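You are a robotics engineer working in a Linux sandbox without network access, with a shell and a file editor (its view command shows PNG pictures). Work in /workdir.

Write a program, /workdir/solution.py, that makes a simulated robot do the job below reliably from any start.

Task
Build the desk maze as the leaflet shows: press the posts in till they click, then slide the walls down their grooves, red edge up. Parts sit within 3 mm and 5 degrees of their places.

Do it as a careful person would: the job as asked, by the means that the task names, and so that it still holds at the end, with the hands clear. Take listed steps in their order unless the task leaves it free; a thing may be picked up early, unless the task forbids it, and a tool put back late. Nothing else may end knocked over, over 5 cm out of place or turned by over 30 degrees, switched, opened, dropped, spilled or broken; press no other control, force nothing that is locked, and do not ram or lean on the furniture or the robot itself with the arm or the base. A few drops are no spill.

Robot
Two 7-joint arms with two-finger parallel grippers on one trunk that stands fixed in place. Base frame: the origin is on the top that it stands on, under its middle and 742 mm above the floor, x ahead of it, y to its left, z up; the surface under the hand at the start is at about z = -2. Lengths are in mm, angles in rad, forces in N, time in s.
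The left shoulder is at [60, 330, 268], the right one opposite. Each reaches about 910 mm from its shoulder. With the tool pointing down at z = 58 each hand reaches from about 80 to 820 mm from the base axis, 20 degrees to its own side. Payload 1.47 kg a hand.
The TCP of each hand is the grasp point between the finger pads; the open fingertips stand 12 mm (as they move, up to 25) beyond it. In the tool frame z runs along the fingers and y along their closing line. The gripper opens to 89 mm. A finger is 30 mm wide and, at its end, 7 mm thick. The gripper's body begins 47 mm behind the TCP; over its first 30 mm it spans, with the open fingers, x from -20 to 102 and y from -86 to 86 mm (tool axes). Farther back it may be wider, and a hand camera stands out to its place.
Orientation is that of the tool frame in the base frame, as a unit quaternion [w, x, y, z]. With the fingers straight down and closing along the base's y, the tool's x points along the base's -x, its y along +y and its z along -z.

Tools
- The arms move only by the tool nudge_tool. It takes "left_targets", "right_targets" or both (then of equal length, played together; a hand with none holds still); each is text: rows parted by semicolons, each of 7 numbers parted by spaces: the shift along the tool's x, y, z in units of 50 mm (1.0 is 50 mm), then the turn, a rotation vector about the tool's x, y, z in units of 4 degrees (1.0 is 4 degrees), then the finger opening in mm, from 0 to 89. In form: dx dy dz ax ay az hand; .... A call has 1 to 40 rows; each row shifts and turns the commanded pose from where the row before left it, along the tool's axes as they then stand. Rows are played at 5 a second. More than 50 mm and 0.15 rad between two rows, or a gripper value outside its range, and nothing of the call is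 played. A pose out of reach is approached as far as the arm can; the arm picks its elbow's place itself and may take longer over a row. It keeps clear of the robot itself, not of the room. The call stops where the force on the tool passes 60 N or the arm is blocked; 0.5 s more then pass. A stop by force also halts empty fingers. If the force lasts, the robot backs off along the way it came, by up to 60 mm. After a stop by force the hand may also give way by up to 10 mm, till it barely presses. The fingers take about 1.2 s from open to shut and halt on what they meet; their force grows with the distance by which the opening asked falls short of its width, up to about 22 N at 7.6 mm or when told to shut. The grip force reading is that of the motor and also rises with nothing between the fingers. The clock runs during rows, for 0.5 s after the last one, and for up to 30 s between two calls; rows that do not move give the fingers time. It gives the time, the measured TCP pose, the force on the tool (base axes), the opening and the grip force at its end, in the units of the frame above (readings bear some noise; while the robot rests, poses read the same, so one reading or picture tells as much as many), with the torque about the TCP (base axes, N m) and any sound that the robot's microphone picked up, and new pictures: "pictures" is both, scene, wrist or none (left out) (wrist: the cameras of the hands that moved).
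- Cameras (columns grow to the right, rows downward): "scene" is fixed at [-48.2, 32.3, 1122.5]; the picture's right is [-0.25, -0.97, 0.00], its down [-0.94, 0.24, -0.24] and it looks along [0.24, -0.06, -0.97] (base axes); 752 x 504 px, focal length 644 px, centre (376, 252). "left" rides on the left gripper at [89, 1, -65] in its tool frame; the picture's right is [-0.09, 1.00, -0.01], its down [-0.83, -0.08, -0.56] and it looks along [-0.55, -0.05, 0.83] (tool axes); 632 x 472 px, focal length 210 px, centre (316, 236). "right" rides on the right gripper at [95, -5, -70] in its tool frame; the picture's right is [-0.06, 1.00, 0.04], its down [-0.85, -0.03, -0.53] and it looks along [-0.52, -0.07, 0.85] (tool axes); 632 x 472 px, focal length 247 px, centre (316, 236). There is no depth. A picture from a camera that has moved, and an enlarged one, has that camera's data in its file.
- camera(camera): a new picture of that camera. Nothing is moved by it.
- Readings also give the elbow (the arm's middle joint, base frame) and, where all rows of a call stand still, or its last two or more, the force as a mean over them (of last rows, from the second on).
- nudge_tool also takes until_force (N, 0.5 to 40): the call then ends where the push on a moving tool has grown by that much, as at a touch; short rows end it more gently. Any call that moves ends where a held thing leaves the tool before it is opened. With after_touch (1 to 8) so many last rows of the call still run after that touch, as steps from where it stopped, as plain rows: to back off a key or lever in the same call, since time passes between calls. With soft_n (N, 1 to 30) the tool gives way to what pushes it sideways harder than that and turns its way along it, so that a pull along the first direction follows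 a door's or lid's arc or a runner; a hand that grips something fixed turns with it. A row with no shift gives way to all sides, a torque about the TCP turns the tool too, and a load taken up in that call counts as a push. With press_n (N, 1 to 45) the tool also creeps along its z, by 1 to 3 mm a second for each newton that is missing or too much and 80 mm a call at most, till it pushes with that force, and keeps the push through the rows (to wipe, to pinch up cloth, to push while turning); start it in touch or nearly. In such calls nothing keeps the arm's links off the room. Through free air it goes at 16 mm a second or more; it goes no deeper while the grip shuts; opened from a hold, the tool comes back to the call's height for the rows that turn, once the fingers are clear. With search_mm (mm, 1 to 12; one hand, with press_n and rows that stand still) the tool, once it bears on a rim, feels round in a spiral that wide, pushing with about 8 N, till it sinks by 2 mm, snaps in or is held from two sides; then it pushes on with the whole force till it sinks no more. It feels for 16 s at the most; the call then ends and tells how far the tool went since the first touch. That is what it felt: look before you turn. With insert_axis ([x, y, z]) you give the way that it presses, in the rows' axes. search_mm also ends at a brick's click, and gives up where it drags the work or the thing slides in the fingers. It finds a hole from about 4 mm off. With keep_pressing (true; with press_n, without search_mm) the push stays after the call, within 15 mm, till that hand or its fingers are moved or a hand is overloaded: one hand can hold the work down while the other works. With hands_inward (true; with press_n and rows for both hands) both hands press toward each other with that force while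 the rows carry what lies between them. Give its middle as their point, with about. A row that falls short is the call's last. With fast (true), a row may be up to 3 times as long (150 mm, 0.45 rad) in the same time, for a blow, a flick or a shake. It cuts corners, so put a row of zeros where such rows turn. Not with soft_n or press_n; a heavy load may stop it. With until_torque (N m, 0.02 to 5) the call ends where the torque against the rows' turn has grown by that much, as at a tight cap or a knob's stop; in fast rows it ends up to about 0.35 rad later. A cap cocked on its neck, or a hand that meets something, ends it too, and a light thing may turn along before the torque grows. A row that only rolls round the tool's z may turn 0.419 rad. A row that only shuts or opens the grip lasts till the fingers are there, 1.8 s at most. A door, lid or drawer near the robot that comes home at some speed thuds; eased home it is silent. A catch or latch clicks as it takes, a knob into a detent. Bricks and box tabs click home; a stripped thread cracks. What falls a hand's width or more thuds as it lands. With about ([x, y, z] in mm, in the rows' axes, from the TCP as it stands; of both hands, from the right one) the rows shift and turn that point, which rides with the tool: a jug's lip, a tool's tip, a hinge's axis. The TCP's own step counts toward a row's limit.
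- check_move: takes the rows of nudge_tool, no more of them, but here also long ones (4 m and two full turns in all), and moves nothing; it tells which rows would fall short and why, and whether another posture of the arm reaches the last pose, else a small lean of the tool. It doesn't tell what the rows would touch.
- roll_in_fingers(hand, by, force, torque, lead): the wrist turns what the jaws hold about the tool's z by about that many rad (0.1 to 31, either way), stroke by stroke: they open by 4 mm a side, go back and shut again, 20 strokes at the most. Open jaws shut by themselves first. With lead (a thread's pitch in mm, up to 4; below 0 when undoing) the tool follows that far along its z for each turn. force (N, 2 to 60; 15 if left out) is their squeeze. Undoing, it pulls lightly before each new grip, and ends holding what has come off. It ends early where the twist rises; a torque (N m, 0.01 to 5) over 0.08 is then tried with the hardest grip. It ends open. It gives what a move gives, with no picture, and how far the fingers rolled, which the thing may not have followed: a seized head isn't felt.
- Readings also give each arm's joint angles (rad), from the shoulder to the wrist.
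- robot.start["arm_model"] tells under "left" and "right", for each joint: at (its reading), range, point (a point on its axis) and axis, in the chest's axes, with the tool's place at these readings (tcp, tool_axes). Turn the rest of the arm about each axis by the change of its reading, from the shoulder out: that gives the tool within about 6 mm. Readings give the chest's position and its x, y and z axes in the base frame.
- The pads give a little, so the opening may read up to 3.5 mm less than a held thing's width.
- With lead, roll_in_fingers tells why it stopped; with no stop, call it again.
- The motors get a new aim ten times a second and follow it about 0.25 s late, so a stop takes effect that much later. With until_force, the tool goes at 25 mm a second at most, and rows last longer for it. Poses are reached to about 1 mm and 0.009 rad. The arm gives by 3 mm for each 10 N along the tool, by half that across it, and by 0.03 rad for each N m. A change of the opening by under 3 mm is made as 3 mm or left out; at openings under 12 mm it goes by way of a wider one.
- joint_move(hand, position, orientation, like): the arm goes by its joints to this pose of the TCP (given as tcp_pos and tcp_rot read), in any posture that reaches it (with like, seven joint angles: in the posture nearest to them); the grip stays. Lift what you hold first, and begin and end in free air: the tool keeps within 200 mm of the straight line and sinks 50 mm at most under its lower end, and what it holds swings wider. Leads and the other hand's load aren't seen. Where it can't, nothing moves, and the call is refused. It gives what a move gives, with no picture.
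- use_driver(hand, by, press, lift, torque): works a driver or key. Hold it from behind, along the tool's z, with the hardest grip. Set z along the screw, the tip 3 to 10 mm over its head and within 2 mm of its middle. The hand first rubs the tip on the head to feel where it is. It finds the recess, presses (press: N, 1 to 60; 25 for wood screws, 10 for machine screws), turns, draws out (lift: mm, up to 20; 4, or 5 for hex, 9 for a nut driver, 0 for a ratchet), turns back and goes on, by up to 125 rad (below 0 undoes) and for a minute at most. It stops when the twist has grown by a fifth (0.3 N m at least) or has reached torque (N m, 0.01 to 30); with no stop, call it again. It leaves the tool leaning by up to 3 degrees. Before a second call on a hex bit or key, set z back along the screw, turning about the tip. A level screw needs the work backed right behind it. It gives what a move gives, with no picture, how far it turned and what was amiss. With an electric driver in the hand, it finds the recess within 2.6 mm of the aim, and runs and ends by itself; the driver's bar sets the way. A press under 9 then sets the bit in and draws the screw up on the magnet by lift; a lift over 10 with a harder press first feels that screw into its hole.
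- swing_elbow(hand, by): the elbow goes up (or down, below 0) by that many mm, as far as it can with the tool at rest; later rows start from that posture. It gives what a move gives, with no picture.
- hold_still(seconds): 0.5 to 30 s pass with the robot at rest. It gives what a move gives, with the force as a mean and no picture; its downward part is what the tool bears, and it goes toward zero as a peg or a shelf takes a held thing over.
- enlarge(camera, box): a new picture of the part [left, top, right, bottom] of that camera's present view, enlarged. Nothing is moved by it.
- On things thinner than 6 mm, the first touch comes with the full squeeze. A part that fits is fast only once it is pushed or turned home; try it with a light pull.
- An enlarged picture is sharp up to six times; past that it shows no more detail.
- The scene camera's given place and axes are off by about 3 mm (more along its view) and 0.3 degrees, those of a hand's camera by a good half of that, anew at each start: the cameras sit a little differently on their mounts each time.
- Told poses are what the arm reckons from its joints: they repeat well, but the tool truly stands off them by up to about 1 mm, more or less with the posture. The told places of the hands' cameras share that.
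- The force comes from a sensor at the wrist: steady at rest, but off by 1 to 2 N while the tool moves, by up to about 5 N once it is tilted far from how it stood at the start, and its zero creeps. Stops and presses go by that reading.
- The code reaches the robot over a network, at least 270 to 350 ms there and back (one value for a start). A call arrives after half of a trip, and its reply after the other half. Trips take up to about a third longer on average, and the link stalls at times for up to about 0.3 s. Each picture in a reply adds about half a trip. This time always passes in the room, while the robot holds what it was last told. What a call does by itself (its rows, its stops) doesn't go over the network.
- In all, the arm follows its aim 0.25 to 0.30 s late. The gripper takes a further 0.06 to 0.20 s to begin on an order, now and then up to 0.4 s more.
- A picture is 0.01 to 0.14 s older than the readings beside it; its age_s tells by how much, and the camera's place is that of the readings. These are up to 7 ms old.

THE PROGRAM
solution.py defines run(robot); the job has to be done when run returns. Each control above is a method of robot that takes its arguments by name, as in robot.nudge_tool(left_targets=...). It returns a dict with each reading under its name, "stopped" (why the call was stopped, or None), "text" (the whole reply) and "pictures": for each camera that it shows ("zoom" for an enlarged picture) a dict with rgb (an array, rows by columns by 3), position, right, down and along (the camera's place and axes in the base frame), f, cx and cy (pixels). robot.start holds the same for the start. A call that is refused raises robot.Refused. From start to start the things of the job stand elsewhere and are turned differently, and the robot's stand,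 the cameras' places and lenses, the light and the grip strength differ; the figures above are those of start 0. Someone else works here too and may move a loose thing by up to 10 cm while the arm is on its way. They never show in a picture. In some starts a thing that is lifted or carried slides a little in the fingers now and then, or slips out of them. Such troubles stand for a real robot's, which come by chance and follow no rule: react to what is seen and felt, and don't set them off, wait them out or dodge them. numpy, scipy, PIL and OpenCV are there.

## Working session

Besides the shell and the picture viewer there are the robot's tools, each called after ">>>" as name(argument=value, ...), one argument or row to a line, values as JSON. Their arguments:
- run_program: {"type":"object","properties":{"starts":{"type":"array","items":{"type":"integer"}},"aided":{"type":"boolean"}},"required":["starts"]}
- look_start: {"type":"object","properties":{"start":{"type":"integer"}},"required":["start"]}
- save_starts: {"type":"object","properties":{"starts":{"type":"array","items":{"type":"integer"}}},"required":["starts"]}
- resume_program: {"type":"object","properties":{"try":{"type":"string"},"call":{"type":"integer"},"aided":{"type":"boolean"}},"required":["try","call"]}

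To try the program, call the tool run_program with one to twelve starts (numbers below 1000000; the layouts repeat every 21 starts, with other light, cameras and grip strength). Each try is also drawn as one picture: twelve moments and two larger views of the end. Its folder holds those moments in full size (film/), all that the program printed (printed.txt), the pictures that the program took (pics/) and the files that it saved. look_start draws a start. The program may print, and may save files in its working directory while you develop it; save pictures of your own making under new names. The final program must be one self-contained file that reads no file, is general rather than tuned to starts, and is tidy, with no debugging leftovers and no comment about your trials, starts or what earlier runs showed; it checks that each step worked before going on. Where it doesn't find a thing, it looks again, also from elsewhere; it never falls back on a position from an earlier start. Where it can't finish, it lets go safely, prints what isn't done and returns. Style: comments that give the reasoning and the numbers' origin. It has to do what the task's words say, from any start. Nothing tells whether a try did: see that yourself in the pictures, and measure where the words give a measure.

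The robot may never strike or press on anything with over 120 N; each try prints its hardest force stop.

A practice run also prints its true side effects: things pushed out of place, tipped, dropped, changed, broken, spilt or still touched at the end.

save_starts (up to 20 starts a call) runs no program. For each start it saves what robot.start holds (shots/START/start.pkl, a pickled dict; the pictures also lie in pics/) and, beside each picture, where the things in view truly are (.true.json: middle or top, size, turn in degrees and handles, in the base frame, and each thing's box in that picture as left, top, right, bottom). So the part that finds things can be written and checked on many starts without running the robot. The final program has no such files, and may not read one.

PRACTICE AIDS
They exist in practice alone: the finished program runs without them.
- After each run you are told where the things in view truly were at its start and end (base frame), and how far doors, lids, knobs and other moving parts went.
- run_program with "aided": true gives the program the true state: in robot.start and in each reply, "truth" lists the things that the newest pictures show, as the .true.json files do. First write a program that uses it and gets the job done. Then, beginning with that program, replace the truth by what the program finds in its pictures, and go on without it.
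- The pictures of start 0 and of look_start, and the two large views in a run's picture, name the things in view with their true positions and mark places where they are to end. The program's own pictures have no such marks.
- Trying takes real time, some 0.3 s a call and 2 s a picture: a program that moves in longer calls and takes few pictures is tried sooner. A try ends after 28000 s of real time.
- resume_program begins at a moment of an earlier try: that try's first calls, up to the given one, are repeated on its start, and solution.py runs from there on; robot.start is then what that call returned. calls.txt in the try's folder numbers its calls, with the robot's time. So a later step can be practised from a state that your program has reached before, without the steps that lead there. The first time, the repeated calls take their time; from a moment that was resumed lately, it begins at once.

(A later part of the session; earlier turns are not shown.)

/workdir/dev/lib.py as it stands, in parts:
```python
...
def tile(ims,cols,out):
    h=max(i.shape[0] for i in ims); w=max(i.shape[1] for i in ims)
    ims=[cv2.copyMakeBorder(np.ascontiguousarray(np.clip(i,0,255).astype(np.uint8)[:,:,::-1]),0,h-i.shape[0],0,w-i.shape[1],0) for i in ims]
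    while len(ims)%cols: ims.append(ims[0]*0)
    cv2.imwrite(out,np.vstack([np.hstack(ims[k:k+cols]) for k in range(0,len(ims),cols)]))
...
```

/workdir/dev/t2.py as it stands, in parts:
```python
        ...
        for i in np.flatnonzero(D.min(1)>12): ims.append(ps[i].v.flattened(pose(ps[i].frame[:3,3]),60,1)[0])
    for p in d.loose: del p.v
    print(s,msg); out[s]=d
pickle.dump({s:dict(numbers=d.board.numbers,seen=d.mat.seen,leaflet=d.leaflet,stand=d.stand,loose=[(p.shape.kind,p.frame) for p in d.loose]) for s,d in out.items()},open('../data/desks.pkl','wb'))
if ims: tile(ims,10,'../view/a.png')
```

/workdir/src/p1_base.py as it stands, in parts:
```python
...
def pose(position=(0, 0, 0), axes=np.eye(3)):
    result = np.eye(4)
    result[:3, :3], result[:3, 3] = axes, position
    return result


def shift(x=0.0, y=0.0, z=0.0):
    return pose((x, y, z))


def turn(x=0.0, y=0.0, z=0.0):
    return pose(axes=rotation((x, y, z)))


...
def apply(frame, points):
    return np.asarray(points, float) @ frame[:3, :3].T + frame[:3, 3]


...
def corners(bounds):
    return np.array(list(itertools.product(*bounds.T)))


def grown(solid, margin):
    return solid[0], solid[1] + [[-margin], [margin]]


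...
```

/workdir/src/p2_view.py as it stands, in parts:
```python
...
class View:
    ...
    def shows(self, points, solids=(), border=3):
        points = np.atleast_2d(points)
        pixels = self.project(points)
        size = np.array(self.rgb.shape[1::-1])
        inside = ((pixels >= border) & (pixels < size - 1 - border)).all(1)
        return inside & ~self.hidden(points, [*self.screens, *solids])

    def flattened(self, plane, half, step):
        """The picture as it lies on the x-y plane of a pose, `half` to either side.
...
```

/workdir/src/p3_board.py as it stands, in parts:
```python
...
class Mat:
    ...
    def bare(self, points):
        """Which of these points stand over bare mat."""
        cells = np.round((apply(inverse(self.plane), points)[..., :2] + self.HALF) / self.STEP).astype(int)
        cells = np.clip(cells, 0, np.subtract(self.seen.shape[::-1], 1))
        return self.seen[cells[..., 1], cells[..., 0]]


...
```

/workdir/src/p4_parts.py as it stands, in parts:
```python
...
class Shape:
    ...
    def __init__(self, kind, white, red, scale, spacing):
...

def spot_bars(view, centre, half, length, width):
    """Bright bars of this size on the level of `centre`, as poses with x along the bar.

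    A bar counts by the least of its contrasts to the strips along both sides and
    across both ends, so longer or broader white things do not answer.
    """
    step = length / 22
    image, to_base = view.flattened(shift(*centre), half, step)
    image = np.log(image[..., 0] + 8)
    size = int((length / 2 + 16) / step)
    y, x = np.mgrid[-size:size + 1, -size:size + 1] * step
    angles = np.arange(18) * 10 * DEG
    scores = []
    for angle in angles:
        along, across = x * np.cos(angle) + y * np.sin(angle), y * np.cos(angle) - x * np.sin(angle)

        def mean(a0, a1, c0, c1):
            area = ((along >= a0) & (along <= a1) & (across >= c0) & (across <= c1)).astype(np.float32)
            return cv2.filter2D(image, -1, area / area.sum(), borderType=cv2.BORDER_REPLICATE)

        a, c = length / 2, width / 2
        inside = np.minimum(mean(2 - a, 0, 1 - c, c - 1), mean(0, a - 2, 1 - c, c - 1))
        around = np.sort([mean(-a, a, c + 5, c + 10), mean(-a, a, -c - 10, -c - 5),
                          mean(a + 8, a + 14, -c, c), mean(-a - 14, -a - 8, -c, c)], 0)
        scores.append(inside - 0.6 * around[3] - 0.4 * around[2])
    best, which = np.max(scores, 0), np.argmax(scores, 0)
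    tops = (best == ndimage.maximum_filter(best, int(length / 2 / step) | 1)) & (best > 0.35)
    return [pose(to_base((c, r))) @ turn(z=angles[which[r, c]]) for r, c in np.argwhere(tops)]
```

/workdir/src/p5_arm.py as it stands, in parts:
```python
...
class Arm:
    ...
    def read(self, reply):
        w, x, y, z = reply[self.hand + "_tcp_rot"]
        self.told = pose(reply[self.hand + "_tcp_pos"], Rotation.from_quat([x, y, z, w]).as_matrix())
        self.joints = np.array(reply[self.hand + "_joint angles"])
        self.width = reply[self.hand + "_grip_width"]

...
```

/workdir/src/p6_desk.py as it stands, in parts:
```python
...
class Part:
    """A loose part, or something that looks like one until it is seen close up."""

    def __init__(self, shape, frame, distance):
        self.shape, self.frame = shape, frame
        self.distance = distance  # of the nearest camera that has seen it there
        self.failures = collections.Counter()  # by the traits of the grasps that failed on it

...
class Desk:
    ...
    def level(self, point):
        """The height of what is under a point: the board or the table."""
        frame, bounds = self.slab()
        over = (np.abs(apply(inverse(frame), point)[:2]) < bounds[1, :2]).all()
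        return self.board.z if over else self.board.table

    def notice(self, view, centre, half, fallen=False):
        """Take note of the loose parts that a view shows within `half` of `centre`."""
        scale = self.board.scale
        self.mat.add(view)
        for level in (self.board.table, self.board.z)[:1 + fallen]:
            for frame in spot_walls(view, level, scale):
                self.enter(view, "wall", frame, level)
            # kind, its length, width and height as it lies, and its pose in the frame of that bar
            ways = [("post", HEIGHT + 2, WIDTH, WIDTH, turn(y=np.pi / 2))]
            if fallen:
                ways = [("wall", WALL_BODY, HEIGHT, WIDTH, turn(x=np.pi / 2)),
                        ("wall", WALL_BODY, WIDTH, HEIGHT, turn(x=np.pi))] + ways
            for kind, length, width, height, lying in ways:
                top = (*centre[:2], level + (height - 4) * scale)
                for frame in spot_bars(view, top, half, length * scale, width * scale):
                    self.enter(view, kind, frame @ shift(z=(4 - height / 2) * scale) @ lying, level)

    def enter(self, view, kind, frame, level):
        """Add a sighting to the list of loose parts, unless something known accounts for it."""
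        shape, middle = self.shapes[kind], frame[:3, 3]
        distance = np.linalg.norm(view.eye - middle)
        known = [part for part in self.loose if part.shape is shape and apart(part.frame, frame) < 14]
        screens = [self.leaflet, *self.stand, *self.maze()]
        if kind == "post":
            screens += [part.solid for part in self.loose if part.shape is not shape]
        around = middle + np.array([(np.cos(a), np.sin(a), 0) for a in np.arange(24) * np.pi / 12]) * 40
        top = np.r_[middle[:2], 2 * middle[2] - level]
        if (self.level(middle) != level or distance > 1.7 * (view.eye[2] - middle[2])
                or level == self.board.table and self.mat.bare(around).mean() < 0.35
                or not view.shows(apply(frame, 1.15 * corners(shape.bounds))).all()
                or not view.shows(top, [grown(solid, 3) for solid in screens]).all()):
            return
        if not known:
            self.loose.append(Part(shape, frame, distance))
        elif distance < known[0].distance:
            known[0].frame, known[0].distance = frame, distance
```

```bash
cd /workdir && python - <<'EOF'
p='/workdir/src/p4_parts.py'; s=open(p).read()
a=s.index('def spot_bars')
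s=s[:a]+'''def spot_bars(view, centre, half, length, width):
    """White bars of this size on the level of `centre`: [(pose, contrast)], x along the bar.

    A bar counts by the least of its contrasts to the strips along both sides and
    across both ends, so longer or broader white things do not answer.
    """
    step = length / 20
    image, to_base = view.flattened(shift(*centre), half, step)
    image = np.log(image.min(2) + 8)
    size = int((length / 2 + 18) / step)
    y, x = np.mgrid[-size:size + 1, -size:size + 1] * step
    angles = np.arange(18) * 10 * DEG
    scores = []
    for angle in angles:
        along, across = x * np.cos(angle) + y * np.sin(angle), y * np.cos(angle) - x * np.sin(angle)

        def mean(a0, a1, c0, c1):
            area = ((along >= a0) & (along <= a1) & (across >= c0) & (across <= c1)).astype(np.float32)
            return cv2.filter2D(image, -1, area / area.sum(), borderType=cv2.BORDER_REPLICATE)

        a, c = length / 2, width / 2
        inside = np.min([mean(k * a / 3.3, (k + 2) * a / 3.3, 1 - c, c - 1) for k in (-3, -1, 1)], 0)
        around = np.sort([mean(-a, a, c + 5, c + 10), mean(-a, a, -c - 10, -c - 5),
                          mean(a + 8, a + 14, -c, c), mean(-a - 14, -a - 8, -c, c)], 0)
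        scores.append(inside - 0.6 * around[3] - 0.4 * around[2])
    best, which = np.max(scores, 0), np.argmax(scores, 0)
    tops = (best == ndimage.maximum_filter(best, 17)) & (best > 0.25)
    return [(pose(to_base((c, r))) @ turn(z=angles[which[r, c]]), best[r, c]) for r, c in np.argwhere(tops)]
'''
open(p,'w').write(s)
p='/workdir/src/p6_desk.py'; s=open(p).read()
s=s.replace("for frame in spot_bars(view, top, half, length * scale, width * scale):","for frame, contrast in spot_bars(view, top, half, length * scale, width * scale):")
s=s.replace("@ lying, level)","@ lying, level, contrast)").replace('self.enter(view, "wall", frame, level)','self.enter(view, "wall", frame, level, 2.0)').replace("def enter(self, view, kind, frame, level):","def enter(self, view, kind, frame, level, contrast):")
s=s.replace("Part(shape, frame, distance))","Part(shape, frame, distance, contrast))").replace("known[0].frame, known[0].distance = frame, distance","known[0].frame, known[0].distance, known[0].contrast = frame, distance, contrast")
s=s.replace("def __init__(self, shape, frame, distance):\n        self.shape, self.frame = shape, frame","def __init__(self, shape, frame, distance, contrast):\n        self.shape, self.frame, self.contrast = shape, frame, contrast")
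open(p,'w').write(s)
p='/workdir/dev/t2.py'; s=open(p).read()
a=s.index("        msg+="); b=s.index("    for p in d.loose: del")
s=s[:a]+'''        msg+=f' {kind} {len(ps)} miss {Q[D.min(0)>12,:2].tolist()} '
    ps.sort(key=lambda p:-p.contrast); msg+=str(np.array([p.contrast for p in ps[:14]]))
    for i in range(14): ims.append(ps[i].v.flattened(pose(ps[i].frame[:3,3]),(54,36),1)[0] if i<len(ps) else ims[0]*0)
'''+s[b:].replace("tile(ims,10","tile(ims,14")
open(p,'w').write(s)
EOF
cd dev; time python t2.py
```

```text
21  wall 12 miss []  post 21 miss [] [0.83 0.78 0.78 0.77 0.77 0.74 0.74 0.62 0.51 0.47 0.47 0.41 0.39 0.37]
22  wall 12 miss []  post 16 miss [] [0.57 0.51 0.5  0.46 0.43 0.41 0.4  0.4  0.4  0.38 0.33 0.32 0.32 0.28]
23  wall 11 miss [[429.0, 532.0]]  post 25 miss [] [0.75 0.69 0.68 0.67 0.6  0.58 0.52 0.51 0.48 0.48 0.43 0.42 0.41 0.4 ]
24  wall 12 miss []  post 19 miss [[463.0, 484.0]] [0.78 0.74 0.7  0.68 0.62 0.62 0.6  0.59 0.56 0.43 0.4  0.4  0.38 0.33]
25  wall 12 miss []  post 20 miss [] [0.68 0.66 0.64 0.63 0.58 0.57 0.57 0.56 0.52 0.52 0.5  0.49 0.44 0.36]
26  wall 12 miss []  post 23 miss [] [0.63 0.58 0.55 0.54 0.53 0.5  0.49 0.49 0.48 0.46 0.45 0.42 0.39 0.38]
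27  wall 12 miss []  post 23 miss [] [0.83 0.8  0.78 0.74 0.66 0.64 0.61 0.55 0.53 0.5  0.49 0.44 0.43 0.41]
28  wall 11 miss [[196.0, 569.0]]  post 20 miss [] [0.9  0.56 0.53 0.52 0.5  0.5  0.5  0.45 0.43 0.42 0.42 0.39 0.33 0.33]
29  wall 11 miss [[321.0, 597.0]]  post 24 miss [] [0.97 0.87 0.8  0.79 0.76 0.75 0.7  0.68 0.6  0.55 0.53 0.53 0.51 0.49]
30  wall 12 miss []  post 22 miss [] [0.77 0.76 0.74 0.71 0.68 0.57 0.56 0.56 0.47 0.42 0.42 0.42 0.41 0.37]
31  wall 12 miss []  post 22 miss [] [0.91 0.87 0.86 0.8  0.79 0.77 0.73 0.72 0.65 0.62 0.53 0.53 0.52 0.51]
32  wall 11 miss [[479.0, 532.0]]  post 26 miss [] [0.86 0.82 0.79 0.78 0.77 0.73 0.71 0.66 0.66 0.6  0.52 0.5  0.48 0.48]
33  wall 12 miss []  post 30 miss [] [0.93 0.86 0.83 0.83 0.82 0.77 0.77 0.75 0.72 0.66 0.66 0.64 0.63 0.62]
34  wall 12 miss []  post 28 miss [] [0.67 0.63 0.62 0.6  0.6  0.59 0.59 0.55 0.54 0.49 0.46 0.45 0.45 0.41]
35  wall 11 miss [[318.0, 566.0]]  post 22 miss [] [0.82 0.81 0.8  0.79 0.78 0.78 0.76 0.63 0.62 0.61 0.61 0.53 0.44 0.44]
36  wall 10 miss [[111.0, 562.0], [391.0, 656.0]]  post 20 miss [[517.0, 574.0]] [0.81 0.79 0.78 0.67 0.61 0.56 0.51 0.45 0.44 0.37 0.37 0.36 0.33 0.33]
37  wall 12 miss []  post 27 miss [] [0.8  0.8  0.79 0.76 0.75 0.73 0.7  0.65 0.61 0.56 0.49 0.45 0.44 0.43]
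38  wall 12 miss []  post 22 miss [] [0.82 0.78 0.73 0.71 0.71 0.7  0.68 0.61 0.45 0.33 0.33 0.31 0.29 0.28]
39  wall 10 miss [[133.0, 176.0], [93.0, -169.0]]  post 31 miss [] [0.84 0.76 0.75 0.72 0.72 0.72 0.6  0.58 0.58 0.57 0.55 0.54 0.5  0.46]
40  wall 11 miss [[117.0, -55.0]]  post 27 miss [] [0.96 0.92 0.8  0.78 0.78 0.72 0.72 0.62 0.59 0.53 0.53 0.53 0.45 0.45]
41  wall 12 miss []  post 18 miss [] [0.69 0.67 0.67 0.63 0.62 0.59 0.58 0.54 0.54 0.5  0.44 0.44 0.32 0.29]
real	1m58.509s
user	1m59.050s
sys	0m0.546s
```

View /workdir/view/a.png

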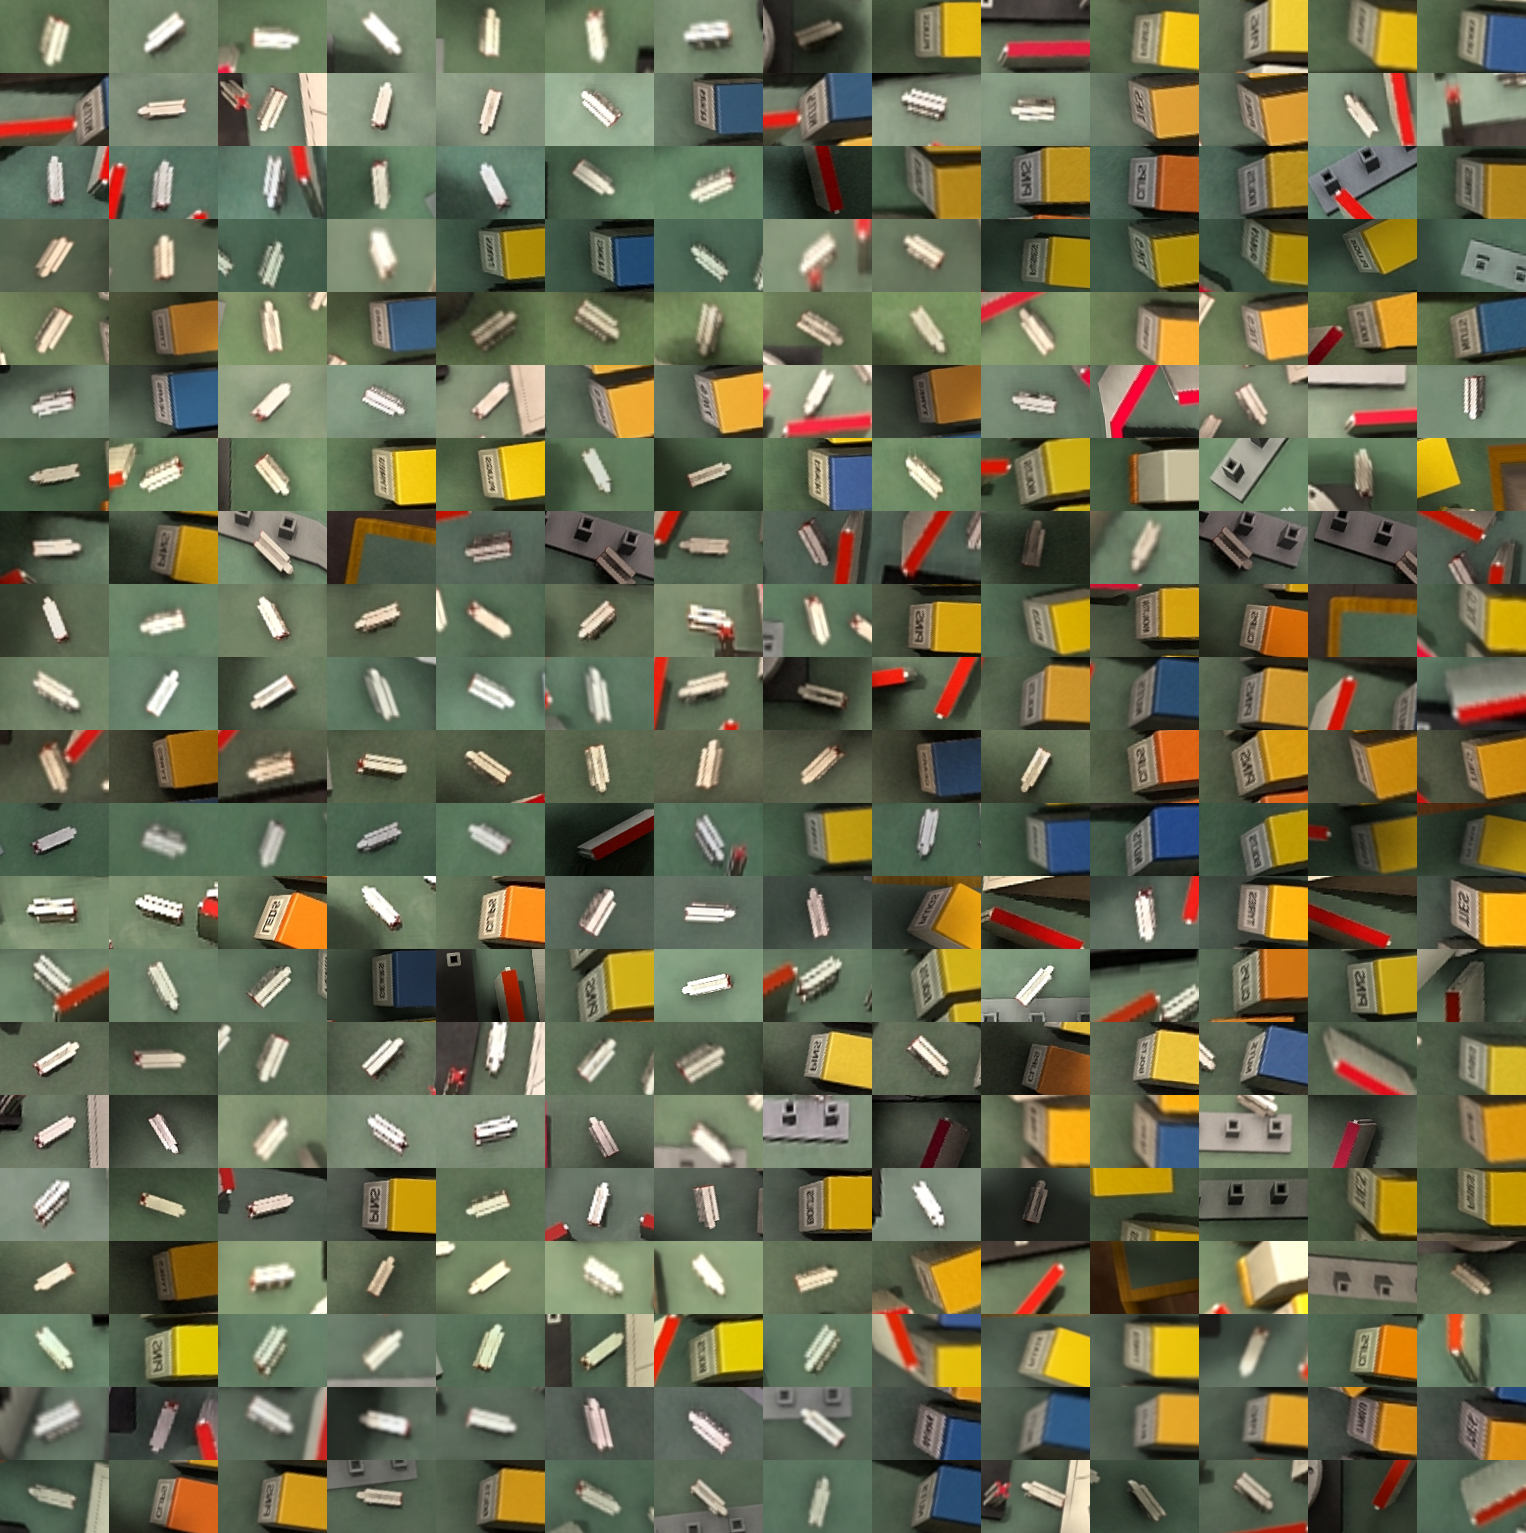

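```bash
cd /workdir && python - <<'EOF'
p='/workdir/src/p4_parts.py'; s=open(p).read()
s=s.replace('''    image = np.log(image.min(2) + 8)
''','''    # White is bright in both red and blue; the mat and the board are dark in both.
    dim, bright = np.moveaxis(np.log(np.sort(image[..., ::2], 2) + 8), 2, 0).copy()
''').replace("def mean(a0, a1, c0, c1):","def mean(layer, a0, a1, c0, c1):").replace("cv2.filter2D(image,","cv2.filter2D(layer,")
s=s.replace("[mean(k * a","[mean(dim, k * a").replace("mean(-a, a,","mean(bright, -a, a,").replace("mean(a + 8","mean(bright, a + 8").replace("mean(-a - 14","mean(bright, -a - 14").replace("best > 0.25","best > 0.1")
open(p,'w').write(s)
p='/workdir/src/p6_desk.py'; s=open(p).read()
a=s.index("        around = middle"); 
s=s[:a]+'''        top = apply(frame, 1.1 * corners(shape.bounds))
        top = top[top[:, 2] > middle[2]]
        around = middle + np.array([(np.cos(a), np.sin(a), 0) for a in np.arange(24) * np.pi / 12]) * 32
        rating = contrast * (self.mat.bare(around).mean() ** 2 if level == self.board.table else 0.5)
        if (rating < 0.06 or self.level(middle) != level or distance > 1.7 * (view.eye[2] - middle[2])
                or not view.shows(top).all()
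                or not view.shows(top.mean(0), [grown(solid, 3) for solid in screens]).all()):
            return
        part = known[0] if known else Part(shape, frame)
        if not known:
            self.loose.append(part)
        if distance < part.distance:
            part.frame, part.distance = frame, distance
        part.rating = max(part.rating, rating)
'''
s=s.replace('''    def __init__(self, shape, frame, distance, contrast):
        self.shape, self.frame, self.contrast = shape, frame, contrast
        self.distance = distance  # of the nearest camera that has seen it there
''','''    def __init__(self, shape, frame):
        self.shape, self.frame = shape, frame
        self.distance = np.inf  # of the nearest camera that has seen it there
        self.rating = 0.0  # how much it looks like a part; real ones mostly rate over 0.3
''')
open(p,'w').write(s)
EOF
cd dev; sed -i 's/\.contrast/.rating/g; s/range(14)/range(11)/; s/ims,14/ims,11/; s/ps\[:14\]/ps[5:12]/; s/(54,36),1)/(54,36),1.4)/' t2.py; time python t2.py | sed 's/wall.*post/post/'
```

```text
21  post 12 miss [] [0.67 0.65 0.46 0.17 0.1  0.08 0.06]
22  post 13 miss [] [0.37 0.36 0.32 0.12 0.08 0.08 0.07]
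23  post 14 miss [] [0.57 0.5  0.36 0.13 0.09 0.07 0.07]
24  post 13 miss [[463.0, 484.0]] [0.63 0.62 0.19 0.17 0.12 0.1  0.07]
25  post 9 miss [] [0.34 0.33 0.27 0.07]
26  post 13 miss [] [0.36 0.3  0.3  0.16 0.15 0.1  0.07]
27  post 14 miss [] [0.64 0.56 0.21 0.15 0.14 0.12 0.11]
28  post 15 miss [[459.0, -206.0]] [0.29 0.15 0.14 0.13 0.12 0.09 0.08]
29  post 16 miss [] [0.67 0.65 0.61 0.13 0.12 0.1  0.1 ]
30  post 17 miss [] [0.65 0.55 0.26 0.13 0.12 0.1  0.1 ]
31  post 11 miss [] [0.53 0.51 0.48 0.08 0.07 0.07]
32  post 15 miss [] [0.75 0.62 0.57 0.13 0.12 0.11 0.09]
33  post 12 miss [] [0.72 0.71 0.59 0.19 0.1  0.1  0.07]
34  post 19 miss [] [0.57 0.33 0.23 0.23 0.18 0.1  0.09]
35  post 16 miss [] [0.68 0.67 0.47 0.23 0.21 0.15 0.09]
36  post 16 miss [] [0.5  0.32 0.23 0.15 0.14 0.12 0.11]
37  post 16 miss [] [0.66 0.63 0.5  0.13 0.12 0.11 0.11]
38  post 9 miss [] [0.56 0.53 0.09 0.09]
39  post 16 miss [] [0.52 0.32 0.25 0.18 0.15 0.14 0.12]
40  post 26 miss [] [0.78 0.75 0.5  0.2  0.19 0.18 0.17]
41  post 15 miss [] [0.27 0.27 0.26 0.12 0.12 0.1  0.09]
real	1m51.281s
user	1m51.899s
sys	0m0.493s
```

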